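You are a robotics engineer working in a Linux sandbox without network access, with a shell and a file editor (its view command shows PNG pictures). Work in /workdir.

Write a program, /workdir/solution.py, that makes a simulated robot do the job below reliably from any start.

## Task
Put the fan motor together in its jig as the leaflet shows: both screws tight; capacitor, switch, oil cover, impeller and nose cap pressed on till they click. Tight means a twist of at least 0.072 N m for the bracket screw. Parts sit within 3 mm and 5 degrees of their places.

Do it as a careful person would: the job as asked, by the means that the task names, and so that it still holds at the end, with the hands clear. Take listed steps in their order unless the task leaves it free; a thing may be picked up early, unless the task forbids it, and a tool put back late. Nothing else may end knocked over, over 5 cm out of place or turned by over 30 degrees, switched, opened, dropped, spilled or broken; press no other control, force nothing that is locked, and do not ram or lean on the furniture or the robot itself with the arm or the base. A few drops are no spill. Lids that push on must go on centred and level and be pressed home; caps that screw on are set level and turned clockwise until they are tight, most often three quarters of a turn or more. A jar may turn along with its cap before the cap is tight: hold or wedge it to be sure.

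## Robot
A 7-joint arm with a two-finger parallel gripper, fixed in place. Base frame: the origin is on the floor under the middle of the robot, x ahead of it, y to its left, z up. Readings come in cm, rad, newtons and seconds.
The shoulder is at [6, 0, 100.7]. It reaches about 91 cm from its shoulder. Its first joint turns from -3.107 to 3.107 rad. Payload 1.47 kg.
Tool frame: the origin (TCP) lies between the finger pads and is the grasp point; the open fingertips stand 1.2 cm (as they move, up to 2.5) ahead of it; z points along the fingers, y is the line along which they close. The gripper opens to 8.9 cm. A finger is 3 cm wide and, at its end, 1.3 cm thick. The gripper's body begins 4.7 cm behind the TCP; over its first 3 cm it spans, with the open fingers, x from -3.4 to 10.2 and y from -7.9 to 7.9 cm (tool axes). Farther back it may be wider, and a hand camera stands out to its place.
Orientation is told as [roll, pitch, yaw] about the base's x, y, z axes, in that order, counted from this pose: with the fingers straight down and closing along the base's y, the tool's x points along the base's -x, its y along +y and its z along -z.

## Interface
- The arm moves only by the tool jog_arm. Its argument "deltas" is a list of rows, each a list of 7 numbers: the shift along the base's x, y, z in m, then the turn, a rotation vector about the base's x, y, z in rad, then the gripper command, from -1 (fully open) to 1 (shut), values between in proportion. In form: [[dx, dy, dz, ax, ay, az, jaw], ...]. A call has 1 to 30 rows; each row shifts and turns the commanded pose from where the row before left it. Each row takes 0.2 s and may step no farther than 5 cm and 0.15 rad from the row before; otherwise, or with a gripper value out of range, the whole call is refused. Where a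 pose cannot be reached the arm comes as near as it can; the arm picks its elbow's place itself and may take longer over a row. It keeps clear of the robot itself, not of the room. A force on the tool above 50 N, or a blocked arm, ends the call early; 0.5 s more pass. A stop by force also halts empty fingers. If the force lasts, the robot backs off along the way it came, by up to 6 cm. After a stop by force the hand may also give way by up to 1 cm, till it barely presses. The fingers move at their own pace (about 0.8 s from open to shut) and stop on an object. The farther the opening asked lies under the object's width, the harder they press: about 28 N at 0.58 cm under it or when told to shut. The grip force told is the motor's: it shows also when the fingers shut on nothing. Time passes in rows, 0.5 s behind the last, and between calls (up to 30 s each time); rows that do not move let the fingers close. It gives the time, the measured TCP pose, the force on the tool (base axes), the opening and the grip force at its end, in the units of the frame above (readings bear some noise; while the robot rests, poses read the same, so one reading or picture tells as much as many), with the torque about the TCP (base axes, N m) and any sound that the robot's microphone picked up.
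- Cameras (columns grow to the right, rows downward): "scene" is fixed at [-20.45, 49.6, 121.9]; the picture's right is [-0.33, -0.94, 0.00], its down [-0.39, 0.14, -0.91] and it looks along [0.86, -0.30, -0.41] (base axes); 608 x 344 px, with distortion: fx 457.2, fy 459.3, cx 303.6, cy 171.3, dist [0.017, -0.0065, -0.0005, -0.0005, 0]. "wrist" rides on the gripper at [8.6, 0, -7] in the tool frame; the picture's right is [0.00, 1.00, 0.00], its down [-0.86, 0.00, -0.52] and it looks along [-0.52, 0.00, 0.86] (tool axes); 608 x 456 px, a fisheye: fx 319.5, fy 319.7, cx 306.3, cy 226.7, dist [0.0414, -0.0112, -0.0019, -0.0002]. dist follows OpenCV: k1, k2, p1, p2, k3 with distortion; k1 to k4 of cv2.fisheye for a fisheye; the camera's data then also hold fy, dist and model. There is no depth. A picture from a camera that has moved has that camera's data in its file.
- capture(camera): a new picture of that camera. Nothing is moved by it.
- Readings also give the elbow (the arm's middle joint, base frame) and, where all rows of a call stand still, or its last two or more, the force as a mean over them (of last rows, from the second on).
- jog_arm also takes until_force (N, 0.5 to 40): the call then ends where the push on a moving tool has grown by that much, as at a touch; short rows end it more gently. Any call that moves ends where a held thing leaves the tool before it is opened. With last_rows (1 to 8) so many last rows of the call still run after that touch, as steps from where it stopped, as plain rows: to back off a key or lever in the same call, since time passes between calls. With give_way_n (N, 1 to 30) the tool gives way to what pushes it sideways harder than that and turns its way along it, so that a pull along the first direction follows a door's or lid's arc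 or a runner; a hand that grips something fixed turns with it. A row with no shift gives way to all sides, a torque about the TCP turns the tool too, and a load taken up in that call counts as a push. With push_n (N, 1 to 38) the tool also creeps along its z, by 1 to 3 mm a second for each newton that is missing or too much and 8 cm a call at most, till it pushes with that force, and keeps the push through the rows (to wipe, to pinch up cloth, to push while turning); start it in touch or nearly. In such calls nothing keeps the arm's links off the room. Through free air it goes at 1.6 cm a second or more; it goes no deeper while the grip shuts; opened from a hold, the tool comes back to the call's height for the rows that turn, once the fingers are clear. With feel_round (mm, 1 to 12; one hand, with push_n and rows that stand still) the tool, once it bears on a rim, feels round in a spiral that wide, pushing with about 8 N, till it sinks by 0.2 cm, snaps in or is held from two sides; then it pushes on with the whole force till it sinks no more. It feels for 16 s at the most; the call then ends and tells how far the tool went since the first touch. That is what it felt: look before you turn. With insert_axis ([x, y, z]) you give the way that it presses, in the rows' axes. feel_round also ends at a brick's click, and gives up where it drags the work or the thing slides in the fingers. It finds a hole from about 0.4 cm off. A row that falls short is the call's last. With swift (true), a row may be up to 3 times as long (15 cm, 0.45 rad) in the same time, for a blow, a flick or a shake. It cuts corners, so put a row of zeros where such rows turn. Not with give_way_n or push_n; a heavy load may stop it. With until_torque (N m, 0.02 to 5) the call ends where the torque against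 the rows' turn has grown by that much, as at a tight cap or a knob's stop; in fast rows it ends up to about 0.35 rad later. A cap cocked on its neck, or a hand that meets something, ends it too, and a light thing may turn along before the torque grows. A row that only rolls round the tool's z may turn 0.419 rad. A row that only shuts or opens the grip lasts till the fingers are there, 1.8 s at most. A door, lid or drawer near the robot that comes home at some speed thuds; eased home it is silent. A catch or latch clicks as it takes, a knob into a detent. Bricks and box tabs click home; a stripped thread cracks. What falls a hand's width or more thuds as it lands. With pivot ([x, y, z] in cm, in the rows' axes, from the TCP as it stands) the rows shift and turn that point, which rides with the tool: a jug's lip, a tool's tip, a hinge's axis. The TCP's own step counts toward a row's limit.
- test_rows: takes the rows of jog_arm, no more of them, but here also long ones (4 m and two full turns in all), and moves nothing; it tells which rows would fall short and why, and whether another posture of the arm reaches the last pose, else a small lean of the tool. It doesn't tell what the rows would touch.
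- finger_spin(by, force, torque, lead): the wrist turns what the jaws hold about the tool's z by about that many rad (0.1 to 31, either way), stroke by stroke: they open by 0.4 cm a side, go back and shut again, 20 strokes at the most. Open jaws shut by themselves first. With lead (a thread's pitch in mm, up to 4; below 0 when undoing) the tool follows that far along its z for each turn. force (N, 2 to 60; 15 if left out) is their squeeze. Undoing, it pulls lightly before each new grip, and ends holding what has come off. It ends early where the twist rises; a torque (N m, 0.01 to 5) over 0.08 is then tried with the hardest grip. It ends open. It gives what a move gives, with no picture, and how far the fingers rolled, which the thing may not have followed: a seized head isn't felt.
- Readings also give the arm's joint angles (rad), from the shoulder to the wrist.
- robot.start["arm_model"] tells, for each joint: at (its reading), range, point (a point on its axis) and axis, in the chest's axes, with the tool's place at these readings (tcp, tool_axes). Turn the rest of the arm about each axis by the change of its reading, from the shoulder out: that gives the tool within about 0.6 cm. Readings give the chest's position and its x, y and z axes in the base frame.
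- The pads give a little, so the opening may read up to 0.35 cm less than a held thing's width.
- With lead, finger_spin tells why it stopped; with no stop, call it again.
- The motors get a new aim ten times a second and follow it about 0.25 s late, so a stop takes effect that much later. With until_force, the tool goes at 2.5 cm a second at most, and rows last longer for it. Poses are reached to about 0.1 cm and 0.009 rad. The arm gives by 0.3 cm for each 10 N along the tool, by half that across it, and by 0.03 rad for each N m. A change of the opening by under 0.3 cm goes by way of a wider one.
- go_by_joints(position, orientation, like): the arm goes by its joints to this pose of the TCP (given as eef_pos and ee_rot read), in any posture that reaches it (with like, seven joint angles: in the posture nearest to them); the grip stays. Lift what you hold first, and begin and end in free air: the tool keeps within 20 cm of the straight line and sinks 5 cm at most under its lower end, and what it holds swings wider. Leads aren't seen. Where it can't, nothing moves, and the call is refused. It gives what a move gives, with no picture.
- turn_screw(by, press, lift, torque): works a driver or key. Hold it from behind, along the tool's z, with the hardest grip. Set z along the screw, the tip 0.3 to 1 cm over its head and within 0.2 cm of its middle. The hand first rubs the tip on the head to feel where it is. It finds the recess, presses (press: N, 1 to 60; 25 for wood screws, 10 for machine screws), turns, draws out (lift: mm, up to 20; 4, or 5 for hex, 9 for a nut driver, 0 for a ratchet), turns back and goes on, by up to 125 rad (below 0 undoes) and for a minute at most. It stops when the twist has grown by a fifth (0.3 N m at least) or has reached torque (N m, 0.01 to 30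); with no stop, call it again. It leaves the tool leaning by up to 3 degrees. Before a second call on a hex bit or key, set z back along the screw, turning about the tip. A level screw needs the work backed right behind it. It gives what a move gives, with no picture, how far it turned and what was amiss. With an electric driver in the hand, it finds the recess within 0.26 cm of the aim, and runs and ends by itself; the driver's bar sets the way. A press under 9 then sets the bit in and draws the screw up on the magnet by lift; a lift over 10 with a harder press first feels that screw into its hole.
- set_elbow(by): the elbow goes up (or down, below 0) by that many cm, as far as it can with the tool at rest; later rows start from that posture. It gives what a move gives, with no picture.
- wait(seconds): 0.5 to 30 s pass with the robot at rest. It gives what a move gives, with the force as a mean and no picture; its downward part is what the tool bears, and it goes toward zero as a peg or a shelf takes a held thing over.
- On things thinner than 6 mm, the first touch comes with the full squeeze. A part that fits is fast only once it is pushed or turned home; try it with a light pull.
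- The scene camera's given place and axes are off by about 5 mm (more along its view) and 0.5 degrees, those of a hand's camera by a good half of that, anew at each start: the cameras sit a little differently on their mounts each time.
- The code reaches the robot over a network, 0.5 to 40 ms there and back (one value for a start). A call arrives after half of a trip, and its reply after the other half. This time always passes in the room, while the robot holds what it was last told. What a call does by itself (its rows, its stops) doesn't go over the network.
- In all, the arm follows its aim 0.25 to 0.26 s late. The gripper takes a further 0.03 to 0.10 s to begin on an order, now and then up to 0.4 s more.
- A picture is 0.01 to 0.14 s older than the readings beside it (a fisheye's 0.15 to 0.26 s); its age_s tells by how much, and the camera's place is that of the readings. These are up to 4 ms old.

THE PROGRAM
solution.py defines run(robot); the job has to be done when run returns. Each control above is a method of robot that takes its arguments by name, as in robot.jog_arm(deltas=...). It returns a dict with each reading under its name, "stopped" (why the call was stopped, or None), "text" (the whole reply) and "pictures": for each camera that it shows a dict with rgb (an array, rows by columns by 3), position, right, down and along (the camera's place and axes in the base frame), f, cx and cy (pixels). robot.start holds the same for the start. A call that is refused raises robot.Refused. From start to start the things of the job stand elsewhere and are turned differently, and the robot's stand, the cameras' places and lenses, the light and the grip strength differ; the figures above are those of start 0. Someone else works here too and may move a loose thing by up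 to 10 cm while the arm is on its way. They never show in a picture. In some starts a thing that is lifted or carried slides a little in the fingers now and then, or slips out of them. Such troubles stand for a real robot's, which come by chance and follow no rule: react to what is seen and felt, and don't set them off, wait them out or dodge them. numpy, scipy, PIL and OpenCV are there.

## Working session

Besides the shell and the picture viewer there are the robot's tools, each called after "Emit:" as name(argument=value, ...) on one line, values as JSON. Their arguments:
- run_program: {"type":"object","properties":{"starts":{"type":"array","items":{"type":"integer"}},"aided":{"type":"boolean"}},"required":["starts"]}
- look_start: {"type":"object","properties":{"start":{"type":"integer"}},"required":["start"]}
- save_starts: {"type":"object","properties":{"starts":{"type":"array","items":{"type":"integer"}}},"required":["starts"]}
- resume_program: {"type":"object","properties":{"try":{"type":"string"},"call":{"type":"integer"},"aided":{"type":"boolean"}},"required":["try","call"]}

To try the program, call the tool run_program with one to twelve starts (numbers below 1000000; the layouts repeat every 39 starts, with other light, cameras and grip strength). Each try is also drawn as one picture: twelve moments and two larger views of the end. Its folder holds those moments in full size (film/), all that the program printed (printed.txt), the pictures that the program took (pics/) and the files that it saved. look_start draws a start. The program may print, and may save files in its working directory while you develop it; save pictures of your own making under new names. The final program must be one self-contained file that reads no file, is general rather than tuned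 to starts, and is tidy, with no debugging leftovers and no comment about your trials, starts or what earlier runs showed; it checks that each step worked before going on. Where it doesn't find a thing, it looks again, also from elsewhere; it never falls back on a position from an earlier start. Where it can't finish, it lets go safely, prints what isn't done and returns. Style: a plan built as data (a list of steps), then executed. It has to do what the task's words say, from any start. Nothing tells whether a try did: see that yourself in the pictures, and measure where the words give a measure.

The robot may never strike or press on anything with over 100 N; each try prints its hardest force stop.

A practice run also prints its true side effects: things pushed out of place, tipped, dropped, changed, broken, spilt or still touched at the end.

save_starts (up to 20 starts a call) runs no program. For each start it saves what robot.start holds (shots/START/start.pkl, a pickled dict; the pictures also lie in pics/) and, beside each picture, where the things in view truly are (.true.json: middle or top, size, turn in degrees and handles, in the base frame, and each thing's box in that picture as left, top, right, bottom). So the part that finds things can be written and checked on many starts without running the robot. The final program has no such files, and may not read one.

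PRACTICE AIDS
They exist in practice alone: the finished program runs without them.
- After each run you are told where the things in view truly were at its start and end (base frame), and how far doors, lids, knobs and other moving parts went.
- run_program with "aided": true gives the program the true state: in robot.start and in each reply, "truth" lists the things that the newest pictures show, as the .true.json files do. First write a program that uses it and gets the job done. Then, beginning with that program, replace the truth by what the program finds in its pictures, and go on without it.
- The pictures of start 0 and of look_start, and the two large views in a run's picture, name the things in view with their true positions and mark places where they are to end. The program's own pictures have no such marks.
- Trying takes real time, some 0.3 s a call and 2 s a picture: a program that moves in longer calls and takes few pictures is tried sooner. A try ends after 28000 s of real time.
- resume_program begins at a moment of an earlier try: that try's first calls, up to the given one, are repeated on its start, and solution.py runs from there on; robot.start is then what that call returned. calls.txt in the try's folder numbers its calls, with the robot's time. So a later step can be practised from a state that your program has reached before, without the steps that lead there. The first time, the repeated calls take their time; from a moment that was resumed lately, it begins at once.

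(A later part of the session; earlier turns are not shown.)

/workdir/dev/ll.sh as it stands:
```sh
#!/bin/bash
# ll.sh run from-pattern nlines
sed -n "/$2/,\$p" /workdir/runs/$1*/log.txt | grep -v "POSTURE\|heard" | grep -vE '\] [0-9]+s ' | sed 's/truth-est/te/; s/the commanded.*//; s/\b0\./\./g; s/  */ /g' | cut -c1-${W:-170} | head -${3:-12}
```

```bash
cd /workdir; cat src/30_arm.py src/35_relief.py; cat dev/tail.py dev/redet.py dev/lib.py
```

```text
# ---------------------------------------------------------------- the arm and its hand

WIDE_OPEN = 8.85
LENS = pose((8.6, 0, -7), turn(-31.2 * DEG * EY) @ turn(90 * DEG * EZ))


def fingertip(opening):
    """How far the fingertips stand ahead of the TCP."""
    return np.sqrt(5.5 ** 2 - (opening / 2 - 0.9035) ** 2) - 3.004


def aimed(bearing, tilt):
    """Tool axes with the camera's side towards a bearing and the fingers leaning that way by a tilt."""
    return turn(np.multiply.outer(bearing, EZ)) @ turn(np.multiply.outer(tilt, -EY)) @ np.diag([1.0, -1, -1])


@cache
def fingers(opening):
    side, tip = opening / 2, fingertip(opening)
    return Shape(mirrored([(-1.52, 1.52, side, side + 1.3, tip - 1.3, tip),
                           (-1.52, 1.52, side, side + 1.7, tip - 3.8, tip - 1.3),
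                           (-1.52, 1.52, side + 0.3, min(side + 4.3, 4.9 + 0.68 * side), tip - 7, tip - 3.8)], axis=1))


PALM = Shape([(-3.5, 3.5, -6.3, 6.3, -15, -4.6), (3.5, 11.1, -2.8, 2.8, -14, -6.5), (-6, -3.5, -2, 2, -13.5, -9.8)],
             [(0, 0, 4.3, -28, -15)])
JOINT = Shape(balls=[(0, 5.7)])


@cache
def hand_points(opening):
    """Points on the hand, in the tool's axes."""
    return np.concatenate([fingers(opening).skin(0.5), PALM.skin(1.3)]).astype(np.float32)


class Chain:
    """The arm's kinematics. Solutions twist the upper arm and the forearm as little as they can;
    where the last joint would meet its stop, the elbow swings to the left, away from the door."""

    ROLLS = -2.7, 2.45

    def __init__(self, start):
        model = start["arm_model"]
        chest = pose(start["chest position"], np.transpose(start["chest axes"]))
        self.home, self.range = np.array(model["at"]), np.array(model["range"])
        self.points, self.axes = apply(chest, model["point"]), unit(model["axis"]) @ chest[:3, :3].T
        self.tool = chest @ pose(model["tcp"], np.transpose(model["tool_axes"]))
        self.shoulder = self.points[0]

    def forward(self, joints):
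        """The tool's poses, and the joints' places and axes, for rows of joint angles."""
        frame, points, axes = np.tile(np.eye(4), (len(joints), 1, 1)), [], []
        for point, axis, angle in zip(self.points, self.axes, (joints - self.home).T):
            points.append(apply(frame, point))
            axes.append(frame[:, :3, :3] @ axis)
            r = turn(np.outer(angle, axis))
            frame = frame @ pose(point - r @ point, r)
        return frame @ self.tool, np.stack(points, 1), np.stack(axes, 1)

    def guess(self, tools):
        """Rough joint angles for tool poses, with the elbow up."""
        wrist = apply(tools, -25 * EZ) - self.shoulder
        bearing = np.arctan2(wrist[:, 1], wrist[:, 0])
        lift = ((norm(wrist[:, :2]) - 33) / 32).clip(-0.2, 1.2)
        ahead, left, up = (turn(np.outer(-bearing, EZ)) @ tools[:, :3, 2:3])[..., 0].T
        below = -ahead * np.cos(lift) - up * np.sin(lift)
        bend = np.copysign(np.arcsin(np.hypot(left, below).clip(0, 1)), below)
        twist = np.arctan2(left * np.sign(bend), np.abs(below) + 0.1)
        joints = np.c_[bearing, 0.4 + 0.3 * lift, 0 * lift, 2.4 - 0.7 * lift, twist, bend, 0 * lift]
        roll = self.forward(joints)[0][:, :3, :2].swapaxes(1, 2) @ tools[:, :3, :2]
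        joints[:, 6] = np.arctan2(roll[:, 1, 0] - roll[:, 0, 1], roll[:, 0, 0] + roll[:, 1, 1])
        return joints

    def solve(self, tools, seed=None):
        """Joint angles for a stack of tool poses, and which of them the arm reaches."""
        joints = self.guess(tools) if seed is None else np.zeros((len(tools), 7)) + seed
        busy, miss, liked = np.arange(len(tools)), np.ones(len(tools)), np.eye(7)[6] * self.ROLLS[1]
        for _ in range(30):
            if seed is None:
                joints[joints[:, 6] < self.ROLLS[0], 6] += 2 * np.pi
            reached, points, axes = self.forward(joints[busy])
            error = np.c_[(tools[busy, :3, 3] - reached[:, :3, 3]) / 30, turn_between(reached, tools[busy])]
            slope = np.concatenate([cross(axes, reached[:, None, :3, 3] - points) / 30, axes], 2)
            springs = np.array([0, 0, 8e-4, 0, 1.5e-4, 0, 0]) + np.outer(joints[busy, 6] > self.ROLLS[1], liked) * 2e-3
            pull = slope @ error[..., None] + (springs * (liked - joints[busy]))[..., None]
            step = np.linalg.solve(slope @ slope.swapaxes(1, 2) + (springs[..., None] + 3e-4) * np.eye(7), pull)[..., 0]
            size = np.abs(step).max(1)
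            joints[busy] += step * np.minimum(1, 0.4 / (size + 1e-9))[:, None]
            miss[busy] = norm(error)
            busy = busy[size > 4e-3]
            if not len(busy):
                break
        return joints, (miss < 8e-3) & (joints[:, 3] > 0.5) & (self.leeway(joints) > 0.06)

    def leeway(self, joints):
        return np.minimum(joints - self.range[:, 0], self.range[:, 1] - joints).min(1)

    def strains(self, tools, seed=None):
        """Joint angles for tool poses, and how awkward they are; without end where they leave no room to move."""
        joints, reached = self.solve(tools, seed)
        _, _, upper, elbow, fore, bend, roll = np.abs(joints).T
        easy = reached & (self.leeway(joints) > 0.18) & (elbow > 0.72) & (upper < 0.8) & (fore < 2.1) & (roll < 2.75)
        strain = 0.03 * roll + upper + 2 * (np.abs(elbow - 1.9) - 0.8).clip(0) + 4 * (0.9 - elbow).clip(0) + (0.25 - bend).clip(0)
        return joints, np.where(easy, strain, np.inf)

    def link_points(self, joints):
        """Points on the wrist, the elbow and the forearm, which bulges to one side at the wrist."""
        _, points, axes = self.forward(joints)
        wrist, elbow, along, bulge = points[:, 5], points[:, 3], axes[:, 4], points[:, 5] - 5.2 * axes[:, 5]
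        middles = np.stack([wrist, bulge - along, bulge - 6 * along, bulge - 11 * along, wrist - 16 * along, elbow], 1)
        return (middles[:, :, None] + JOINT.skin(2.5)).reshape(len(joints), -1, 3)


class Arm:
    """Moves the arm and keeps its last readings."""

    READINGS = np.diag([-1.0, 1, -1])

    def __init__(self, robot):
        self.robot, self.chain, self.reply = robot, Chain(robot.start), robot.start
        self.aim, self.jaw, self.clicks = self.tool, -1.0, 0

    @property
    def tool(self):
        return pose(self.reply["eef_pos"], Rotation.from_euler("xyz", self.reply["ee_rot"]).as_matrix() @ self.READINGS)

    @property
    def joints(self):
        return np.array(self.reply["joint angles"])

    @property
    def opening(self):
        return self.reply["gripper_width"]

    def call(self, control, **arguments):
        """Works a control. Tells whether it ended at the force or the torque that was asked."""
        try:
            self.reply = getattr(self.robot, control)(**arguments)
        except self.robot.Refused as refusal:
            raise NoWay(f"the robot refused: {refusal}") from None
        self.clicks += any(line.startswith("heard") and ("snap" in line or "click" in line)
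                           for line in self.reply["text"].splitlines())
        stopped = self.reply["stopped"]
        if stopped:
            self.aim = self.tool
            if "asked" not in stopped:
                raise (Slip if "left the tool" in stopped else Trouble)(stopped)
        return bool(stopped)

    def follow(self, tools, **guards):
        """Moves through poses, one to a row. Tells whether a guard ended the move."""
        before = np.r_[[self.aim], tools[:-1]]
        rows = np.c_[(tools - before)[:, :3, 3] / 100, turn_between(before, tools), [self.jaw] * len(tools)].tolist()
        for row in range(0, len(rows), 30):
            if self.call("jog_arm", deltas=rows[row:row + 30], **guards):
                return True
        self.aim = tools[-1]
        return False

    def jog(self, goal, step=3.0, **guards):
        """Moves in a straight line. Tells whether a guard ended the move."""
        count = np.ceil(max(1, norm((goal - self.aim)[:3, 3]) / step, norm(turn_between(self.aim, goal)) / 0.14))
        return self.follow(between(self.aim, goal, np.arange(1, count + 1) / count), **guards)

    def trim(self, goal, tolerance=0.04, tries=3):
        """Takes out what the tool misses a place by."""
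        for _ in range(tries):
            miss = (goal - self.tool)[:3, 3]
            if np.abs(miss).max() < tolerance or norm(miss) > 0.5:
                break
            self.jog(shifted(self.aim, miss))
        self.aim = goal

    def swing(self, goal, joints, halvings=3):
        """Moves by the joints. A wide way, or one that the robot refuses, is taken by halves, at last straight."""
        way = np.linspace(self.joints, joints, 9)
        tools = self.chain.forward(way)[0]
        places, angles = tools[:, :3, 3], roll_pitch_yaw(goal[:3, :3] @ self.READINGS)
        aside = places - np.linspace(places[0], places[-1], 9)
        if norm(aside).max() < 16 and places[:, 2].min() > places[[0, -1], 2].min() - 4:
            with suppress(NoWay):
                self.call("go_by_joints", position=goal[:3, 3].tolist(), orientation=angles.tolist(), like=joints.tolist())
                self.aim = goal
                return
        if halvings:
            self.swing(tools[4], way[4], halvings - 1)
            self.swing(goal, joints, halvings - 1)
        else:
            self.jog(goal, 2.0)

    def grip(self, opening):
        """Opens the fingers so far; at zero they squeeze."""
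        self.jaw = float(np.clip(1 - (opening + 0.05) / 4.45, -1, 1)) if opening else 1.0
        self.call("jog_arm", deltas=[[0.0] * 6 + [self.jaw]])

    def ratchet(self, angle, strokes):
        """Shuts the fingers, rolls the hand, opens them as before and rolls back, so many times."""
        roll = np.r_[0, 0, 0, self.aim[:3, 2] * angle / 4]
        rows = [[*(roll * way).tolist(), jaw] for sign, jaw in ((1, 1.0), (-1, self.jaw)) for way in (0, *[sign] * 4)]
        for done in range(0, strokes, 3):
            self.call("jog_arm", deltas=rows * min(3, strokes - done))

    def picture(self, camera="wrist"):
        self.call("wait", seconds=0.5)
        return self.robot.capture(camera=camera)["pictures"][camera]


# ---------------------------------------------------------------- free space

class Relief:
    """A map of heights over and around the bench, in the jig's axes."""

    CELL, CORNER, CELLS = 0.1, np.array([-62.0, -70.0]), (1020, 1200)

    def __init__(self, bench, leaflet, heights=None):
        self.bench, self.back, self.leaflet, self.widened = bench, inverse(bench).astype(np.float32), leaflet, {}
        self.heights = np.zeros(self.CELLS, np.float32) if heights is None else heights

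    @classmethod
    def of_room(cls, bench, shoulder, leaflet, doubt=0.0):
        """The wall, the door, the leaflet, the neighbouring kit and the robot's own stand."""
        u, v = np.ix_(*(np.arange(count) * cls.CELL + low for count, low in zip(cls.CELLS, cls.CORNER)))
        base = apply(inverse(bench), shoulder)
        from_base = np.hypot(u - base[0], v - base[1])

        def block(height, u0, u1, v0, v1):
            return np.float32(height) * ((u > u0 - doubt) & (u < u1 + doubt) & (v > v0 - doubt) & (v < v1 + doubt))

        foot, slope, middle = leaflet
        heights = reduce(np.maximum, [
            block(200, 34.5, 99, -99, 99), block(200, 30.35, 99, -99, -4.9),
            ((v - foot - slope * u + 0.1 + doubt) * 1.45).clip(0, 27) * block(1, middle - 21.5, middle + 21.5, 0, 99),
            ((v - 23.5 + doubt) * 1.45).clip(0, 27) * block(1, -99, -35, 0, 99),
            block(1.4, -99, -29.7, 7.8, 18.7), block(4.5, -99, -30.6, 10.4, 17.2), block(8, -99, -38, 7.8, 18.7),
            block(2.2, -99, -34.1, -9, 2.2), np.where(from_base < 8, 35, 3 * (from_base < 20))])
        return cls(bench, leaflet, heights.astype(np.float32))

    def cells(self, local):
        index = ((local[..., :2] - self.CORNER.astype(np.float32)) / self.CELL + 0.5).astype(np.int32)
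        return index[..., 0].clip(0, self.CELLS[0] - 1), index[..., 1].clip(0, self.CELLS[1] - 1)

    def adding(self, things):
        heights = self.heights.copy()
        for thing in things:
            local = apply(self.back @ thing.pose, thing.kind.shape.skin(0.1))
            np.maximum.at(heights, self.cells(local), local[:, 2].astype(np.float32))
        return Relief(self.bench, self.leaflet, heights)

    def before_leaflet(self, points):
        u, v, z = apply(self.back, points).T
        return (v < self.leaflet[0] + self.leaflet[1] * u + 0.5 * z - 0.35) | (np.abs(u - self.leaflet[2]) > 22)

    def height_at(self, point):
        u, v = self.cells(apply(self.back, point))
        return self.heights[max(u - 1, 0):u + 2, max(v - 1, 0):v + 2].max()

    def headroom(self, poses, points, margin=0.0):
        """For each pose, how far its points keep above all that stands within a margin of them."""
        if margin not in self.widened:
            width = 2 * round(margin / self.CELL) + 1
            self.widened[margin] = cv2.dilate(self.heights, cv2.getStructuringElement(cv2.MORPH_ELLIPSE, (width, width)))
        local = apply((self.back @ poses).astype(np.float32), points.astype(np.float32))
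        return (local[..., 2] - self.widened[margin][self.cells(local)]).min(-1)


# ======== dev logging (not part of the final program)
import pickle as _pk, time as _tm, traceback as _tb, os as _os
np.set_printoptions(suppress=True,precision=2,linewidth=200)
_TN={'foot bracket':'motor foot bracket','stator':'wound stator','spacer':'shaft spacer','top bracket':'motor top bracket','first screw':'bracket screw','second screw':'bracket screw','impeller':'fan impeller','capacitor':'run capacitor','switch':'speed switch','screwdriver':'green cross screwdriver'}
_G={'n':0,'calls':0,'truth':[],'cell':None,'t0':_tm.time()}
_print=print
def _L(*a): _print('  [%d]'%_G['calls'],*a,flush=True,file=open('log.txt','a'))
def print(*a,**k):
    _L('##',*a)
    if not str(a[0]).startswith('Done'): _print(*a,**k)
def _wrapm(cls,name,after=None,before=None):
    f=getattr(cls,name)
    def g(self,*a,**k):
        if before: before(self,*a,**k)
        r=f(self,*a,**k)
        if after: after(self,r,*a,**k)
        return r
    setattr(cls,name,g)
def _loc(p): return apply(inverse(_G['cell'].bench),p).round(2)
def _err(th,P=None):
    P=th.pose if P is None else P; sk=th.kind.shape.skin(.1); c=apply(P,(sk.min(0)+sk.max(0))/2); T=[t for t in _G['truth'] if t['name']==_TN.get(th.name,th.name)]
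    own='tilt %.1f'%(np.arccos(P[2,2].clip(-1,1))/DEG)
    if not T: return own
    t=min(T,key=lambda t:norm(t['centre']-c)); return own+' truth-est %s tilt %s'%((np.array(t['centre'])-c).round(2),t['tilt'])
class _Rb:
    def __init__(s,r): s.r=r; s.start=r.start; s.Refused=r.Refused
    def __getattr__(s,n):
        def f(**k):
            if _G['calls']>2200 or _tm.time()-_G['t0']>3300: raise RuntimeError('dev cap')
            try: x=getattr(s.r,n)(**k); _G['calls']+=1
            except s.r.Refused as e: _L('REFUSED',n,e,_G['cell'].arm.joints.round(2),_G['cell'].arm.tool[:3,3],{a:np.round(b,2) for a,b in k.items() if a!='deltas'}); raise
            if n=='capture': _G['truth']=x.get('truth',[])
            else:
                h=[l for l in x['text'].splitlines() if l.startswith('heard')]
                if h: _L(h)
                if x['stopped'] and 'asked' not in x['stopped']: _L('STOP',n,x['stopped'])
            return x
        return f
def _snap(tag):
    c=_G['cell']; _pk.dump(dict(mount=c.mount,green=c.green,bench=c.bench,leaflet=c.room.leaflet,things={n:t.pose for n,t in c.things.items()},fitted=[t.name for t in c.fitted],calls=_G['calls'],start={k:v for k,v in _G['start'].items() if k!='pictures'}),open(f'state_{tag}.pkl','wb'))
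_pic=Arm.picture
def _picture(self,camera='wrist'):
    p=_pic(self,camera); _G['n']+=1; c=_G['cell']
    q=self.chain.solve(self.tool[None])[0][0]
    if np.abs(q-self.joints).max()>.3 and _G['n']>1: _L('POSTURE v%d'%_G['n'],self.joints.round(1),q.round(1))
    ok,buf=cv2.imencode('.png',p['rgb'])
    _pk.dump(dict(picture={**p,'rgb':buf},tool=self.tool,opening=self.opening,truth=_G['truth'],calls=_G['calls'],things={n:t.pose for n,t in c.things.items()},held=c.held and c.held.name,hold=c.hold,fitted=[t.name for t in c.fitted]),open('v%03d.pkl'%_G['n'],'wb')); return p
Arm.picture=_picture
_wrapm(Cell,'__init__',lambda s,r,*a: _G.update(cell=s))
_wrapm(Cell,'take_stock',lambda s,r,*a:(_L('stock',[n for n in LOOSE if n not in s.things],np.round(s.room.leaflet,2),'%.0fs'%(_tm.time()-_G['t0'])),_snap('stock')))
_settle=settle
def settle(*a,**k):
    r=_settle(*a,**k); _G['best']=max(_G.get('best',0),r); return r
_wrapm(Cell,'examine',lambda s,r,t:_L('examine',t.name,'v%d'%_G['n'],r,'%.2f'%_G['best'],_loc(s.things.get(t.name,t).middle),_err(s.things.get(t.name,t))),lambda s,t:_G.update(best=0))
_wrapm(Cell,'gone',lambda s,r,t,v: r and _L('GONE',t.name,'v%d'%_G['n']))
def _tl(T): return round(float(np.copysign(np.arccos(-T[2,2].clip(-1,1)),T[2,0])/DEG))
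_wrapm(Hands,'pick',None,lambda s,t,tr:_L('pick',t.name,'cost %.1f w %.2f'%(tr.cost,tr.grips.width),'tilts',[_tl(p@tr.grip) for p in tr.poses],'gaps',tr.fits[0].gap,tr.fits[0].aside,tr.fits[1].gap,'to',_loc(tr.poses[1][:3,3]),'q7',s.arm.chain.solve(np.array(tr.poses)@tr.grip)[0][:,6].round(1)))
_fit=fit
def fit(*a,**k):
    r=_fit(*a,**k); _G.setdefault('shares',[]).append(r); return r
def _hold(s,r,*a):
    c=s.cell; d=c.hold@inverse(_G['hold']); T=s.arm.tool; m=c.held.kind.middle
    _L('hold v%d w %.2f'%(_G['n'],s.arm.opening),r,'steady %.2f slid %.2f swung %.2f'%(_G['shares'][0],max(_G['shares'][1:-8]),max(_G['shares'][-8:])),'moved',(apply(c.hold,m)-apply(_G['hold'],m)).round(2),(turn_between(np.eye(4),d)/DEG).round(1),_err(c.held,T@c.hold))
_wrapm(Hands,'check_hold',_hold,lambda s,*a:(_G.update(hold=s.cell.hold,shares=[])))
_traced=traced
def traced(t,v,o):
    r=_traced(t,v,o); _L('gripped v%d'%_G['n'],'look %.2f fit %.2f n %d'%(*_G['shares'][-2:],len(r[0]) if r else 0),_err(t)); return r
_jog=Arm.jog
def _jog2(s,goal,*a,**k):
    r=_jog(s,goal,*a,**k)
    if 'end' in _G and k.get('until_force') and r:
        P=s.tool@s.cell_.hold if s.cell_.held else s.tool; _G['touch'].append('%s F%s'%(((P[:3,3]-_G['end'][:3,3])).round(2),np.round(s.reply['wrist_force']).astype(int)))
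    return r
Arm.jog=_jog2
_lower=Hands.lower
def _lower2(s,path,step):
    _G.update(end=path[-1],touch=[]); s.arm.cell_=s.cell
    try: r=_lower(s,path,step); return r
    finally: t=_G['touch']; _G.pop('end'); _L('lower',len(t),'touches',' | '.join(t if len(t)<7 else t[:3]+t[-3:]),'-> %.2f'%s.height_over(path[-1]))
Hands.lower=_lower2
_wrapm(Hands,'screw_in',lambda s,r,t:_L('run_down',r,' '.join(_G.pop('tq',[]))))
_wrapm(Hands,'feel',lambda s,r,g,o:_G.setdefault('tq',[]).append('%s%.2f'%(('L',r) if o>1 else ('H',r+.55))))
_wrapm(Hands,'push',lambda s,r,f,d:_L('push',f,'%.2f -> sank %.2f'%(d,r)))
_wrapm(Hands,'set_aside',None,lambda s:_L('SETASIDE',s.cell.held.name))
_wrapm(Hands,'press',lambda s,r,*a:_L('push pressed'))
def _yaws(): return [int(t['yaw']) for t in _G['cell'].arm.robot.capture(camera='wrist').get('truth',[]) if t['name']=='bracket screw'] if _G['truth'] else ''
_follow=Arm.follow
def _follow2(s,tools,**k):
    a=s.tool; r=_follow(s,tools,**k)
    if k.get('until_torque'): _G.setdefault('tq',[]).append('%s(z%.2f w%.2f F%d)%s'%('*%d'%(norm(turn_between(a,s.tool))/DEG) if r else '-',s.tool[2,3]-tools[-1][2,3],s.opening,s.reply['finger_force'],str(_yaws()).replace(' ','')))
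    return r
Arm.follow=_follow2
_wrapm(Hands,'twirl',lambda s,r,t,st,a:_L('twirl %.1f'%(a/DEG),_G.pop('tq',[])))
_wrapm(Assembly,'align',lambda s,r,st:_L('align v%d'%_G['n'],r,'%.2f'%max(_G['shares'][-20:]),'yaw %.1f'%(wrap(heading(s.cell.things[st.part].pose)-heading(s.cell.bench),120*DEG)/DEG),[wrap(t['yaw']*DEG-heading(s.cell.bench),120*DEG)/DEG for t in _G['truth'] if t['name']=='fan impeller']))
_cm=colour_match
def colour_match(*a):
    r=_cm(*a); _G.setdefault('cm',[]).append(r*_G.get('shares',[0])[-1]); return r
_insp=Assembly.inspect
def _insp2(s,st,*a):
    _G['cm']=[]; r=False
    try: _insp(s,st,*a); r=True
    finally: _G['cm'] and _L('inspect v%d'%_G['n'],st.part,r,'score %.2f'%max(_G['cm']),(inverse(s.seat(st))@s.cell.things[st.part].pose)[:3,3].round(2),_err(s.cell.things[st.part]),'foot',_loc(s.cell.things['foot bracket'].pose[:3,3])[:2])
Assembly.inspect=_insp2
_run=run
def run(robot):
    _G['start']=robot.start
    cfg=eval(open('/workdir/tmp/resume.txt').read()) if _os.path.exists('/workdir/tmp/resume.txt') else None
    if cfg and robot.start['time']>1:
        S=_pk.load(open(cfg,'rb')); robot.start.update({k:S['start'][k] for k in ('arm_model',)}); _G['calls']=S['calls']
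        def learn(c):
            c.mount,c.green=S['mount'],S['green']; c.room=Relief.of_room(S['bench'],c.arm.chain.shoulder,S['leaflet']); K={**LOOSE,**{n:k for n,(k,_) in FIXTURES.items()}}
            c.things={n:Thing(n,K[n],p) for n,p in S['things'].items()}; c.fitted=[c.things[n] for n in S['fitted']]; c.arm.grip(c.arm.opening)
        Cell.learn_bench=learn; Cell.take_stock=lambda c,v:None; PLAN[1:]=PLAN[1+max([0]+[i for i,s in enumerate(PLAN) if isinstance(s,Fitting) and s.part in S['fitted']]):]
    try: _run(_Rb(robot))
    except Exception as e: type(e).__name__=="_End" or print(_tb.format_exc(limit=-5))
# redet.py run:name:v1,v2[:radius]  -> re-run the close look on saved views
exec(open('/workdir/dev/lib.py').read())
use('vv'); use('fake')
TN={'foot bracket':'motor foot bracket','stator':'wound stator','spacer':'shaft spacer','top bracket':'motor top bracket','first screw':'bracket screw','second screw':'bracket screw','impeller':'fan impeller','capacitor':'run capacitor','switch':'speed switch','screwdriver':'green cross screwdriver'}
def err(th,truth):
    sk=th.kind.shape.skin(.1); c=apply(th.pose,(sk.min(0)+sk.max(0))/2); T=[t for t in truth if t['name']==TN.get(th.name,th.name)]
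    own='tilt %.1f'%(np.arccos(th.pose[2,2].clip(-1,1))/DEG)
    if not T: return own
    t=min(T,key=lambda t:norm(t['centre']-c)); return own+' te %s tilt %s'%((np.array(t['centre'])-c).round(2),t['tilt'])
def redet(run,name,ns,top=3,stock=False):
    A,c,r,S=cellat(run,ns[-1]); c.green=S['green']; VD=[vload(run,n,S) for n in ns]; views=[v for v,_ in VD]; truth=[t for _,D in VD for t in D['truth']]
    T=[t for t in truth if t['name']==TN.get(name,name)]; old=c.things.get(name)
    spot=min(T,key=lambda t:norm(views[-1].project(np.array(t['centre']))-(304,170)))['centre']
    F=find(name,LOOSE[name],views,c.others(old),c.ground(old),WHOLE_BENCH if stock else c.area_round(np.array(spot),LOOSE[name].size+2.5),c.chance)
    print(run,name,ns,' | '.join('%.2f %s'%(s,err(t,truth)) for s,t in F[:top])); return F,views,c
if __name__=='__main__':
    a=sys.argv[1].split(':'); ns=[int(x) for x in a[2].split(',')] if '-' not in a[2] else list(range(int(a[2].split('-')[0]),int(a[2].split('-')[1])+1)); redet(a[0],a[1].replace('_',' '),ns,stock=len(ns)>6)
import glob,pickle,sys,time,os,json
for _f in sorted(glob.glob('/workdir/src/*.py')): exec(compile(open(_f).read(),_f,'exec'))
np.set_printoptions(suppress=True,precision=3,linewidth=200)
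def grid(ims,cols,out='/workdir/tmp/a.png',scale=1):
    if scale!=1: ims=[cv2.resize(i,None,fx=scale,fy=scale,interpolation=cv2.INTER_AREA if scale<1 else cv2.INTER_CUBIC) for i in ims]
    h=max(i.shape[0] for i in ims); w=max(i.shape[1] for i in ims)
    S=np.zeros(((len(ims)+cols-1)//cols*h,cols*w,3),np.uint8)
    for k,i in enumerate(ims): S[k//cols*h:k//cols*h+i.shape[0],k%cols*w:k%cols*w+i.shape[1]]=i
    cv2.imwrite(out,S[:,:,::-1])
def toolof(D): return pose(D['eef_pos'],Rotation.from_euler('xyz',D['ee_rot']).as_matrix()@Arm.READINGS)
def viewof(D,mount=np.eye(4)): return View(D['pictures']['wrist'],toolof(D),D['gripper_width'],mount)
def survey(s): return pickle.load(open(sorted(glob.glob(f'/workdir/runs/*_start{s}/survey.pkl'))[-1],'rb'))
S15=[0,1,2,3,4,6,10,13,16,18,20,22,29,33,37]
def loaded(s):
    B,st,out=survey(s); m,fp=pickle.load(open(f'/workdir/tmp/cal{s}.pkl','rb'))
    return [viewof(D,m) for D in out],fp,out
def mosaic(views,J,z=0,box=(-42,38,-16,28),ppc=8):
    us=np.arange(box[0],box[1],1/ppc); vs=np.arange(box[3],box[2],-1/ppc); P=apply(J,lattice(vs,us,[z])[:,[1,0,2]]).reshape(len(vs),len(us),3)
    tot=0;cnt=1e-30
    for v in views:
        im,seen=v.flatten(v.rgb.astype(np.float32),P); w=(seen>.99)*np.exp(-norm((P-v.eye)[...,:2])**2/20.,dtype=np.float64)+(seen>.99)*1e-25; tot=tot+im*w[...,None]; cnt=cnt+w
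    return np.ascontiguousarray((tot/cnt[...,None]).astype(np.uint8))
def use(n): exec(open(f'/workdir/dev/{n}.py').read().rsplit("\nif __name__",1)[0].replace("exec(open('/workdir/dev/lib.py').read())",""),globals())
```

```bash
cd /workdir; python dev/odd.py 050 | cut -c1-200 | head -90; python dev/ends.py 050
```

```text
== 050_start64
[39] 186s 476 378
[79] 265s 476 378
[153] 391s 476 387
[204] 469s 476 387
[238] 518s 476 387
[259] ## Trouble in fitting the stator: the held thing left the tool; the commanded pose is now the measured one.
[268] examine stator v58 False .08 [-.27 .48 8.13] tilt .8 te [ .16 1.43 -2.14] tilt 59
[283] examine stator v63 False .04 [-.27 .48 8.13] tilt .8 te [ .16 1.43 -2.14] tilt 59
[289] examine stator v65 False .04 [-.27 .48 8.13] tilt .8 te [ .16 1.43 -2.14] tilt 59
[437] ## Trouble in fitting the stator: the stator is not to be found.
[446] examine stator v109 False .09 [-.27 .48 8.13] tilt .8 te [ .16 1.43 -2.14] tilt 59
[461] examine stator v114 False .06 [-.27 .48 8.13] tilt .8 te [ .16 1.43 -2.14] tilt 59
[467] examine stator v116 False .04 [-.27 .48 8.13] tilt .8 te [ .16 1.43 -2.14] tilt 59
[613] ## Trouble in fitting the stator: the stator is not to be found.
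[626] examine stator v161 False .10 [-.27 .48 8.13] tilt .8 te [ .16 1.43 -2.14] tilt 59
[647] examine stator v168 False .10 [-.27 .48 8.13] tilt .8 te [ .16 1.43 -2.14] tilt 59
[659] examine stator v172 False .15 [-.27 .48 8.13] tilt .8 te [ .16 1.43 -2.14] tilt 59
[798] ## Trouble in fitting the stator: the stator is not to be found.
[813] examine stator v218 False .11 [-.27 .48 8.13] tilt .8 te [ .16 1.43 -2.14] tilt 59
[834] examine stator v225 False .11 [-.27 .48 8.13] tilt .8 te [ .16 1.43 -2.14] tilt 59
[846] examine stator v229 False .11 [-.27 .48 8.13] tilt .8 te [ .16 1.43 -2.14] tilt 59
[990] ## Trouble in fitting the stator: the stator is not to be found.
[1006] examine stator v275 False .10 [-.27 .48 8.13] tilt .8 te [ .16 1.43 -2.14] tilt 59
[1027] examine stator v282 False .10 [-.27 .48 8.13] tilt .8 te [ .16 1.43 -2.14] tilt 59
[1039] examine stator v286 False .10 [-.27 .48 8.13] tilt .8 te [ .16 1.43 -2.14] tilt 59
[1183] ## Trouble in fitting the stator: the stator is not to be found.
[1192] examine stator v330 False .07 [-.27 .48 8.13] tilt .8 te [ .16 1.43 -2.14] tilt 59
[1207] examine stator v335 False .08 [-.27 .48 8.13] tilt .8 te [ .16 1.43 -2.14] tilt 59
[1213] examine stator v337 False .08 [-.27 .48 8.13] tilt .8 te [ .16 1.43 -2.14] tilt 59
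[1354] ## Trouble in fitting the stator: the stator is not to be found.
[1369] examine stator v383 False .10 [-.27 .48 8.13] tilt .8 te [ .16 1.43 -2.14] tilt 59
[1384] examine stator v388 False .04 [-.27 .48 8.13] tilt .8 te [ .16 1.43 -2.14] tilt 59
[1390] examine stator v390 False .07 [-.27 .48 8.13] tilt .8 te [ .16 1.43 -2.14] tilt 59
[1532] ## Trouble in fitting the stator: the stator is not to be found.
[1532] ## Stopped: the stator is not to be found. Not done: fitting the stator, fitting the rotor, fitting the spacer, fitting the top bracket, fitting the first screw, f
== 050_start65
[52] 231s 555 535
[86] 286s 555 535
[98] examine capacitor v28 True .44 [26.98 6.63 .44] tilt 88.2 te [-.1 .07 .27] tilt 90
[98] ## Trouble in fitting the switch: there is no way to take the capacitor.
[219] ## Trouble in fitting the switch: there is no way to take the switch.
[228] ## Trouble in fitting the switch: there is no way to take the switch.
[273] ## Stopped: there is no way to take the switch. Not done: fitting the switch, fitting the capacitor, fitting the plain bush, fitting the stator, fitting the rotor, 
== 050_start66
[48] 226s 539 519
[85] 276s 539 519
[96] GONE switch v26
[96] ## Trouble in fitting the switch: the switch has moved.
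[156] hold v38 w 1.99 True steady .57 slid .70 swung .65 moved [-.08 0 .04] [0 0 0.] tilt .2 te [ .2 -.15 .01] tilt 0
[183] 434s 539 519
[263] 538s 539 519
[305] 586s 539 519
[345] 647s 539 519
[383] 696s 539 519
[424] 749s 539 519
[463] 812s 539 519
[607] run_down True L-.01 -(z-.02 w.87 F27)[-16,-13] L-.01 -(z-.03 w.89 F27)[-16,-138] L-.02 *15(z-.02 w.87 F27)[-16,-12] H.38 L-.02 *0(z-.03 w.88 F27)[-16,-20] H.38
[614] 1211s 539 519
[663] inspect v115 second screw True score .14 [0 0 0.] tilt .0 te [ 0 -.01 0 ] tilt 0 foot [ .03 0 ]
[753] run_down True L-.00 -(z-.02 w.87 F27)[-16,-18] L-.01 -(z-.04 w.89 F28)[-115,-19] L-.02 *17(z-.05 w.88 F27)[-39] H.37 L-.01 *29(z-.02 w.87 F28)[-45] H.35
[760] 1575s 539 519
[818] 1662s 539 519
[859] 1721s 539 519
[894] 1765s 539 519
[922] hold v147 w 2.20 True steady .47 slid .74 swung .76 moved [-.02 0 -.04] [0 0 0.] tilt .1 te [-.02 .02 -.28] tilt 0
[936] 1815s 539 519
[942] align v151 True .56 yaw -1.0 [np.float64(-1.0183830135432401)]
[942] 1822s 539 519
== 050_start67
[53] 232s 553 532
[90] 292s 553 533
[170] 412s 553 447
[225] hold v50 w 3.38 True steady .63 slid .66 swung .72 moved [0 0 0.] [ 0 0 -0.] tilt .1 te [ .01 .02 -.34] tilt 1
[233] ## Trouble in fitting the capacitor: there is no free way to a pose.
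[237] ## Trouble in fitting the capacitor: there is no free way to a pose.
[241] ## Trouble in fitting the capacitor: there is no free way to a pose.
[261] ## Stopped: there is no free way to a pose. Not done: fitting the capacitor, fitting the plain bush, fitting the stator, fitting the rotor, fitting the spacer, fitt
== 050_start68
[38] 190s 479 284
[81] 270s 479 352
[161] 399s 479 389
[241] 510s 479 350
[285] 558s 479 350
[327] 621s 479 372
[366] 671s 479 376
[407] 728s 479 377
[443] 784s 479 373
[598] run_down True L-.03 *36(z-.03 w.90 F28)[79] H.64 L-.01 -(z-.02 w.87 F28)[-57] L-.02 *20(z.00 w.88 F27)[12] H.38 L-.00 *23(z-.05 w.87 F28)[7] H.37
[605] 1187s 479 405
050_start66 foot [.09 .09 . ] t0 y-1 | bush [.02 .02 . ] t0 | stat [ .09 -.05 . ] t0 | roto [ .09 -.05 . ] t0 | spac [.02 .02 . ] t0 | brac [.02 .02 . ] t0 y-0 | bush [ .09 -.05 . ] t0 | capa [ .02 -.01 -. ] t0 y-1 | scre [ .05 -.05 . ] t0 | scre [.06 .02 . ] t0 | swit [ .16 -.05 . ] t0 y-1 | cove [.02 .02 . ] t0 | impe [.87 .02 . ] t0 y-1 | cap [ .09 -.05 . ] t0
050_start68 foot [.14 .08 . ] t0 y0 | bush [ .14 -.06 . ] t0 | stat [ .14 -.06 . ] t0 | roto [ .21 -.13 . ] t0 | spac [ .14 -.2  . ] t0 | brac [ .21 -.13 . ] t0 y0 | bush [ .21 -.13 . ] t0 | capa [ .15 -.08 -. ] t0 y0 | swit [ .21 -.06 . ] t0 y0 | cove [ .21 -.13 . ] t0 | impe [ .92 -.13 . ] t0 y1 | cap [ .21 -.13 . ] t0
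050_start69 foot [ .12 .1 -. ] t0 y0 | bush [ .12 -.04 -. ] t0 | stat [ .12 -.04 -. ] t0 | roto [ .19 .03 -. ] t0 | brac [ .19 .03 -. ] t0 y0 | bush [ .19 .03 -. ] t0 | capa [ .13 -.06 . ] t0 y0 | scre [ .09 .03 -. ] t0 | scre [ .08 -.04 . ] t0 | swit [ .19 -.04 -. ] t0 y0 | cove [ .19 .03 -. ] t0 | impe [ .97 -.04 -. ] t0 y0 | cap [ .19 .03 -. ] t0
050_start70 foot [.12 .19 . ] t0 y0 | bush [.12 .05 . ] t0 | stat [.12 .05 . ] t0 | roto [.12 .05 . ] t0 | spac [.12 .05 . ] t0 | brac [.12 .05 . ] t0 y0 | bush [.12 .05 . ] t0 | capa [ .19 .1 -. ] t0 y0 | scre [.15 .12 . ] t0 | scre [ .09 .12 -. ] t0 | swit [.12 .12 . ] t0 y0 | cove [.12 .05 . ] t0 | impe [ .9 -.02 . ] t0 y-2 | cap [.12 .05 . ] t0
050_start71 foot [ .01 .21 -. ] t0 y-1 | bush [-.06 -.01 -. ] t0 | stat [ .01 .06 -. ] t0 | roto [-.06 -.01 -. ] t0 | spac [ .01 -.08 -. ] t0 | brac [-.06 -.01 -. ] t0 y0 | bush [-.06 -.01 -. ] t0 | capa [-.12 .04 . ] t0 y-1 | scre [-.03 .07 . ] t0 | scre [-.02 .13 -. ] t0 | swit [ .08 .06 -. ] t0 y-1 | cove [ .01 .06 -. ] t0 | impe [ .79 -.01 . ] t0 y1 | cap [-.06 -.01 -. ] t0
```

```bash
cd /workdir; cat dev/fake.py dev/vv.py dev/raw.py; dev/ll.sh 050_start67 "Done: fitting the switch" 30
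```

```text
# kinematic dry run of the whole plan from a saved stock: fake.py run|layout
exec(open('/workdir/dev/lib.py').read())
use('vv')
def stock(a):
    if '_' in a: return state(a)
    s=int(a); B,st,out=survey(s); T=dict(pickle.load(open(f'/workdir/tmp/det{s}.pkl','rb')))
    return dict(start=st,bench=T['jig'],leaflet=pickle.load(open(f'/workdir/tmp/leaf{s}.pkl','rb'))[0],things=T)
LINE=[]
class Rb:
    class Refused(Exception): pass
    def __init__(s,st):
        s.start=dict(st); s.ch=Chain(st); s.q=np.array(st['joint angles']); s.T=toolof(st); s.w=8.85; s.n=0
    def rep(s,stop=None):
        s.n+=1
        return {'eef_pos':s.T[:3,3],'ee_rot':Rotation.from_matrix(s.T[:3,:3]@Arm.READINGS).as_euler('xyz'),'joint angles':s.q,'gripper_width':s.w,'text':'','stopped':stop}
    def wait(s,**k): return s.rep()
    def go_by_joints(s,position,orientation,like):
        s.T=pose(position,Rotation.from_euler('xyz',orientation).as_matrix()@Arm.READINGS); s.q=np.array(like); return s.rep()
    def jog_arm(s,deltas,**k):
        for i,d in enumerate(deltas):
            s.T=pose(s.T[:3,3]+np.array(d[:3])*100,turn(d[3:6])@s.T[:3,:3])
            if i%5==4: s.q=s.ch.solve(s.T[None],s.q)[0][0]
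        (q,),(ok,)=s.ch.solve(s.T[None],s.q)
        if not ok: LINE.append('jog!%s %s from %s'%(q.round(2),[f.name for f in __import__('traceback').extract_stack()[-7:-2]],s.q.round(2)))
        s.q=q; s.w=max(4.45*(1-d[6])-.05,s.obj if d[6]==1 else 0); return s.rep('asked' if 'until_torque' in k else None)
def dry(a):
    S=stock(a); r=Rb(S['start']); A=Assembly(r); c=A.cell; h=A.hands; t0=time.time()
    c.room=Relief.of_room(S['bench'],c.arm.chain.shoulder,S['leaflet']); c.things={n:Thing(n,KINDS[n],p) for n,p in S['things'].items()}
    class V:
        def __init__(s): s.eye=(c.arm.tool@LENS)[:3,3]
    c.view=V; h.push=lambda *a:0; c.gone=lambda *a:False; h.check_hold=lambda *a:True; globals()['fit']=lambda *a,**k:1; globals()['traced']=lambda *a:None
    c.examine=lambda t:bool(c.look_round(t.middle,17+.6*t.kind.size,without=[t]))
    pk=h.pick
    def pick(t,tr):
        r.obj=tr.grips.width; tl=[np.copysign(np.arccos(-(p@tr.grip)[2,2].clip(-1,1)),(p@tr.grip)[2,0])/DEG for p in tr.poses]
        far=norm((tr.poses[1]-c.bench)[:2,3])>7
        if far or tr.cost>2.5: LINE.append('%s%s c%.1f t%.0f/%.0f g%.2f/%.2f'%(t.name[:4],'>spare'*int(far),tr.cost,*tl,tr.fits[0].gap+10*tr.fits[0].aside+100*tr.grips.endwise,tr.fits[1].gap))
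        pk(t,tr)
    h.pick=pick
    def sd(goal,opening): c.travel(shifted(goal,3*EZ)); c.arm.jog(goal); h.let_go(opening)
    h.set_down=sd
    h.lower=lambda path,step:[c.arm.jog(p@inverse(c.hold)) for p in path]
    def finish(step):
        t=c.things[step.part]; t.pose=shifted(t.pose,-EZ*step.drop); c.look_round(t.middle,19,without=[t,*c.fitted]); c.fitted.append(t)
        if step.finish=='click': h.press(t,step,A.seat(step),-1)
        return True
    A.finish=finish
    nl=c.next_leg
    def next_leg(g):
        x=nl(g)
        if x[1]<1 or not x[2]: LINE.append('m'*(x[1]<1)+'hub'*(not x[2]))
        return x
    c.next_leg=next_leg
    globals()['print']=lambda *a:LINE.append('##'+str(a[0]))
    c.leave_door(); todo=PLAN[1:]; A.align=lambda st:(h.twirl(c.things[st.part],st,.1),True)[1]
    d=c.things['screwdriver']; d.pose=next(resting_poses(d,Relief(c.bench,c.room.leaflet)))
    if os.environ.get('FROM'):
        k=int(os.environ['FROM']); todo=PLAN[k:k+int(os.environ.get('N',1))]
        for st in PLAN[:k]:
            if isinstance(st,Fitting): c.things[st.part].pose=shifted(A.seat(st),-.5*EZ*('screw' in st.part)); c.fitted.append(c.things[st.part])
        c.look_round(c.bench[:3,3]+5*EZ,19)
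    else: c.survey()
    for st in todo:
        try: A.carry_out(st)
        except Trouble as e: LINE.append('STOP '+str(e)); break
    A.stand_clear()
    L=[x for i,x in enumerate(LINE) if i==0 or LINE[i-1]!=x]
    sys.stdout.write('%s %.0fs %s\n'%(a,time.time()-t0,' | '.join(L)[:600]))
def cellat(run,n,srun=None):
    S=state(srun or run); r=Rb(S['start']); r.obj=0; A=Assembly(r); c=A.cell
    D=pickle.load(open(rundir(run)+'/v%03d.pkl'%n,'rb')); c.room=Relief.of_room(S['bench'],c.arm.chain.shoulder,S['leaflet']); c.things={k:Thing(k,KINDS[k],p) for k,p in D['things'].items()}
    c.fitted=[c.things[k] for k in D['fitted']]; r.T=D['tool']; r.q=r.ch.solve(r.T[None])[0][0]; c.arm.reply=r.rep(); c.arm.aim=r.T; return A,c,r,S
def links(c,q):
    P=c.arm.chain.forward(q[None])[1][0]; return ' '.join(str(apply(inverse(c.bench),P[i]).round(1)) for i in (3,5,6))
if __name__=='__main__': dry(sys.argv[1])
exec(open('/workdir/dev/lib.py').read())
KINDS={**LOOSE,**{n:k for n,(k,_) in FIXTURES.items()}}
def rundir(r):
    return r if os.path.isdir(r) else sorted(glob.glob(f'/workdir/runs/{r}*'))[-1]
def state(r,tag='stock'):
    r=rundir(r)
    for f in [f'{r}/state_{tag}.pkl']+sorted(glob.glob(f'{r}/state_*.pkl')):
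        if os.path.exists(f): return pickle.load(open(f,'rb'))
def vload(r,n,S=None,paint=True):
    r=rundir(r); S=S or state(r); D=pickle.load(open(f'{r}/v%03d.pkl'%n,'rb')); p=dict(D['picture']); p['rgb']=cv2.imdecode(p['rgb'],1)
    v=View(p,D['tool'],D['opening'],S['mount'])
    if paint: v.paint(S['bench'],S['green'],S['leaflet'])
    D['T']={k:Thing(k,KINDS[k],P) for k,P in D['things'].items()}
    if D['held']: D['T'][D['held']].pose=D['tool']@D['hold']
    return v,D
def crop(v,centre,r,size=400,things=(),others=(),raw=True):
    c=v.project(np.asarray(centre,float)); r=int(r*320/norm(centre-v.eye)); k=size/(2*r)
    M=np.array([[k,0,size/2-k*c[0]],[0,k,size/2-k*c[1]]]); im=cv2.warpAffine(v.rgb,M,(size,size),flags=cv2.INTER_CUBIC); r0=im.copy()
    for t,col in zip(things,[(255,0,255),(0,255,255),(255,255,0),(0,255,0)]*4):
        P=visible_edges(t,v,[o for o in others if o.name!=t.name])[0]
        if len(P):
            for p in v.project(apply(t.pose,P))@M[:,:2].T+M[:,2]: cv2.circle(im,tuple(p.round().astype(int).tolist()),1,col,-1)
    return [r0,im] if raw else [im]
if __name__=='__main__':
    # vv.py run n:name[:radius] ...
    ims=[]; size=int(os.environ.get('SZ',320))
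    for a in sys.argv[2:]:
        n,*rest=a.split(':'); v,D=vload(sys.argv[1],int(n),paint=False)
        if not rest: ims.append(cv2.resize(v.rgb,(size,size*3//4),interpolation=cv2.INTER_AREA)); continue
        th=[t for k,t in D['T'].items() if k.startswith(rest[0])][0]
        ims+=crop(v,th.middle,float(rest[1]) if len(rest)>1 else 1.5*th.kind.size,size,[th],D['T'].values(),raw=not os.environ.get('NORAW'))
    grid(ims,int(os.environ.get('COLS',4)))
import sys,pickle,cv2,numpy as np
run=sys.argv[1]; ims=[]
for n in sys.argv[2:]:
    d=pickle.load(open(f'runs/{run}/v{int(n):03d}.pkl','rb')); im=cv2.imdecode(d['picture']['rgb'],1)[...,::-1].copy(); cv2.putText(im,n,(5,20),0,.7,(0,255,255),2); ims.append(im)
while len(ims)%2 and len(ims)>1: ims.append(ims[0]*0)
cv2.imwrite('tmp/a.png',np.vstack([np.hstack(ims[i:i+2]) for i in range(0,len(ims),2)]))
 [170] ## Done: fitting the switch.
 [176] examine capacitor v40 True .47 [ 9.39 14.26 .71] tilt 90.0 te [ .02 .04 -.01] tilt 90
 [176] pick capacitor cost .5 w 3.36 tilts [0, 0] gaps .6 .0 .6 to [-11.37 -1.34 .71] q7 [-.5 -.9]
 [187] gripped v42 look .72 fit .43 n 51 tilt 90.0 te [ .05 -. .02] tilt 90
 [190] hold v43 w 3.42 True steady .61 slid .61 swung .62 moved [. . .] [-. -. .] tilt 90.0 te [.06 .04 .06] tilt 90
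 [194] hold v44 w 3.42 True steady .63 slid .63 swung .64 moved [ . -. .] [ . -. .] tilt 89.9 te [.05 .04 .07] tilt 90
 [205] examine capacitor v46 True .44 [-12.99 -.38 .71] tilt 90.0 te [ .02 .04 -.01] tilt 90
 [205] pick capacitor cost 2.0 w 3.36 tilts [-38, 52] gaps .6 .0 .6 to [-.03 -4.41 1.8 ] q7 [-.5 -.1]
 [216] gripped v48 look .73 fit .76 n 61 tilt 90.0 te [-. -.04 -.01] tilt 90
 [219] hold v49 w 3.38 True steady .76 slid .57 swung .69 moved [-. -. .] [ . . -.] tilt 90.0 te [-. -.02 -.03] tilt 90
 [220] REFUSED go_by_joints it found no way there; nothing moved [-.06 -.15 -. 2.22 -. 1.07 -.07] [48. -2.98 96.02] {'position': array([47.28, -4.93, 87.26]), 'orientatio
 [225] hold v50 w 3.38 True steady .63 slid .66 swung .72 moved [-. -. .] [ . . -.] tilt .1 te [ .01 .02 -.34] tilt 1
 [229] push 9 1.08 -> sank .25
 [230] push 20 1.03 -> sank .33
 [230] lower 3 touches [-.05 .05 .88] F[0 0 0] | [-.05 .03 .63] F[0 0 1] | [-.05 .08 .33] F[-1 1 1] -> .33
 [233] ## Trouble in fitting the capacitor: there is no free way to a pose.
 [237] ## Trouble in fitting the capacitor: there is no free way to a pose.
 [241] ## Trouble in fitting the capacitor: there is no free way to a pose.
 [245] ## Trouble in fitting the capacitor: there is no free way to a pose.
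 [249] ## Trouble in fitting the capacitor: there is no free way to a pose.
 [253] ## Trouble in fitting the capacitor: there is no free way to a pose.
 [257] ## Trouble in fitting the capacitor: there is no free way to a pose.
 [261] ## Trouble in fitting the capacitor: there is no free way to a pose.
 [261] ## Stopped: there is no free way to a pose. Not done: fitting the capacitor, fitting the plain bush, fitting the stator, fitting the rotor, fitting the spacer, fit
```

```bash
cd /workdir; dev/ll.sh 050_start65 "Done: fitting the foot" 50; N=12 python dev/odd.py 050_start70 | grep -v "s [0-9]* [0-9]*$" | cut -c1-260
```

```text
 [86] ## Done: fitting the foot bracket.
 [92] examine switch v26 True .44 [27.39 2.92 .75] tilt 90.0 te [-. .01 -.05] tilt 90
 [98] examine capacitor v28 True .44 [26.98 6.63 .44] tilt 88.2 te [-.1 .07 .27] tilt 90
 [98] ## Trouble in fitting the switch: there is no way to take the capacitor.
 [107] examine switch v30 True .38 [27.41 2.92 .75] tilt 90.0 te [-.01 .02 -.05] tilt 90
 [113] examine rotor v32 True .40 [22.79 -4.35 3.83] tilt .0 te [ .03 -.01 . ] tilt 0
 [113] pick rotor cost .6 w .98 tilts [0, 0] gaps .6 .0 .6 to [-17. -1.4 . ] q7 [-.3 .1]
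 [124] gripped v34 look .76 fit .58 n 46 tilt .0 te [ .02 .01 -.11] tilt 0
 [127] hold v35 w 1.02 True steady .61 slid .61 swung .61 moved [. . .] [ . -. .] tilt .0 te [-.07 -.02 -.06] tilt 0
 [132] hold v36 w 1.02 True steady .57 slid .57 swung .56 moved [ . -. .] [ . -. .] tilt .2 te [-.05 -.03 -.06] tilt 0
 [143] examine switch v38 True .44 [27.4 2.92 .75] tilt 90.0 te [-.01 .02 -.05] tilt 90
 [152] examine second screw v41 True .32 [27.46 -2.87 1.21] tilt .0 te [-.02 -.06 .01] tilt 0
 [152] pick second screw cost 3.3 w .88 tilts [-30, 53] gaps .6 .0 .6 to [-13.6 -5.36 .23] q7 [-1.2 -.1]
 [161] gripped v43 look .60 fit .55 n 64 tilt .1 te [ .02 -.06 -.03] tilt 2
 [164] hold v44 w .88 True steady .68 slid .65 swung .56 moved [. . .] [-. . -.] tilt .1 te [-.02 -.05 .03] tilt 2
 [164] REFUSED go_by_joints it found no way there; nothing moved [ .41 .83 -.09 1.39 -.54 1.04 -1.18] [69.12 11.88 79.67] {'position': array([38.17, 34.13, 92.9 ]), 'orie
 [165] REFUSED go_by_joints it found no way there; nothing moved [ .4 .47 -.08 1.96 -.95 .15 -.3 ] [66.3 23.56 85.64] {'position': array([38.17, 34.13, 92.9 ]), 'orientat
 [170] hold v45 w .88 True steady .43 slid .45 swung .29 moved [ . -. .] [-. -. .] tilt 82.8 te [ .01 .05 -.07] tilt 83
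 [181] examine switch v47 True .46 [27.39 2.91 .75] tilt 90.0 te [ . .01 -.05] tilt 90
 [190] examine first screw v50 True .34 [-8.48 4.39 1.21] tilt .0 te [-.04 -. . ] tilt 0
 [190] pick first screw cost 3.3 w .88 tilts [-30, 53] gaps .6 .0 .6 to [-19.6 -6.36 .23] q7 [-.8 -.1]
 [199] gripped v52 look .64 fit .49 n 34 tilt .0 te [ .04 -.01 .01] tilt 2
 [202] hold v53 w .89 True steady .37 slid .32 swung .52 moved [-. . .] [-. -. .] tilt .0 te [ .01 -.09 .02] tilt 2
 [202] REFUSED go_by_joints it found no way there; nothing moved [ .95 .93 -.03 1.16 -.38 1.41 -.77] [48.84 42.43 79.67] {'position': array([33.24, 37.66, 92.81]), 'orien
 [203] REFUSED go_by_joints it found no way there; nothing moved [ .75 .49 -.03 1.9 -.76 .37 -.13] [55.42 41.1 84.96] {'position': array([33.24, 37.66, 92.81]), 'orientat
 [208] hold v54 w .89 True steady .38 slid .38 swung .34 moved [ . -. .] [ . . -.] tilt 83.2 te [-.05 -.02 -.04] tilt 83
 [219] examine switch v56 True .45 [27.41 2.92 .75] tilt 90.0 te [-.02 .02 -.05] tilt 90
 [219] ## Trouble in fitting the switch: there is no way to take the switch.
 [228] examine switch v58 True .38 [27.41 2.91 .75] tilt 90.0 te [-. .03 -.05] tilt 90
 [228] ## Trouble in fitting the switch: there is no way to take the switch.
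 [237] examine switch v60 True .43 [27.38 2.91 .75] tilt 90.0 te [ .01 . -.05] tilt 90
 [237] ## Trouble in fitting the switch: there is no way to take the switch.
 [246] examine switch v62 True .39 [27.4 2.91 .75] tilt 90.0 te [ . .02 -.05] tilt 90
 [246] ## Trouble in fitting the switch: there is no way to take the switch.
 [255] examine switch v64 True .47 [27.4 2.91 .75] tilt 90.0 te [-. .02 -.05] tilt 90
 [255] ## Trouble in fitting the switch: there is no way to take the switch.
 [264] examine switch v66 True .43 [27.43 2.91 .75] tilt 90.0 te [-.02 .04 -.05] tilt 90
 [264] ## Trouble in fitting the switch: there is no way to take the switch.
 [273] examine switch v68 True .45 [27.41 2.91 .75] tilt 90.0 te [-. .02 -.05] tilt 90
 [273] ## Trouble in fitting the switch: there is no way to take the switch.
 [273] ## Stopped: there is no way to take the switch. Not done: fitting the switch, fitting the capacitor, fitting the plain bush, fitting the stator, fitting the rotor,
== 050_start70
[207] GONE switch v51
[207] ## Trouble in fitting the switch: the switch has moved.
[218] examine switch v53 False .00 [-17.01 -1.26 .75] tilt 90.0 te [-1.78 8.84 -.05] tilt 90
[259] pick switch cost 4.2 w 2.00 tilts [68, -23] gaps .6 .0 .2 to [-.05 4.57 1.8 ] q7 [2.6 2.5]
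[683] lower 28 touches [-.04 .06 .33] F[-1 0 0] | [.03 .08 .39] F[0 0 0] | [.01 0 .36] F[0 0 0] | [0 .14 .57] F[ 0 -1 0] | [-.12 -.09 .5 ] F[1 2 2] | [.26 .16 .71] F[0 1 
[683] ## Trouble in fitting the top bracket: the top bracket does not go in.
[684] SETASIDE top bracket
[944] run_down True L-.01 *12(z-.03 w.86 F27)[-168,-92] H.62 L-.01 -(z.08 w.84 F27)[-168,146] L-.00 *50(z-.03 w.87 F28)[-168,156] H.36 L-.00 -(z-.01 w.88 F28)[-168,147] L
[977] ['heard: thud']
[977] ## Trouble in fitting the second screw: stopped in row 24: the held thing left the tool; the commanded pose is now the measured one.
[989] examine second screw v151 False .03 [-12.93 -.42 .35] tilt 82.9 te [-3.49 4.25 -.02] tilt 81
[1007] pick second screw cost 4.3 w .88 tilts [60, -23] gaps .6 .0 .35 to [ 4.03 -.07 6.5 ] q7 [2.4 1. ]
[1151] run_down True L-.01 *19(z-.03 w.87 F28)[-64,143] H.61 L-.01 -(z.01 w.86 F27)[-178,144] L-.00 *77(z-.01 w.87 F28)[-134,144] H.35 L-.00 *36(z-.03 w.90 F27)[-138,144]
[1175] ## Trouble in fitting the flanged bush: stopped in row 9: the held thing left the tool; the commanded pose is now the measured one.
[1275] lower 16 touches [-.06 -.04 .21] F[0 0 0] | [.01 0 .21] F[ 0 -1 -1] | [-.03 .01 .21] F[1 3 0] | [-.01 .11 .21] F[1 0 0] | [ .03 -.2 .21] F[0 3 0] | [.14 .09 .17] F
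[1431] align v203 True .60 yaw -1.8 [np.float64(-1.9775531845594816)]
```

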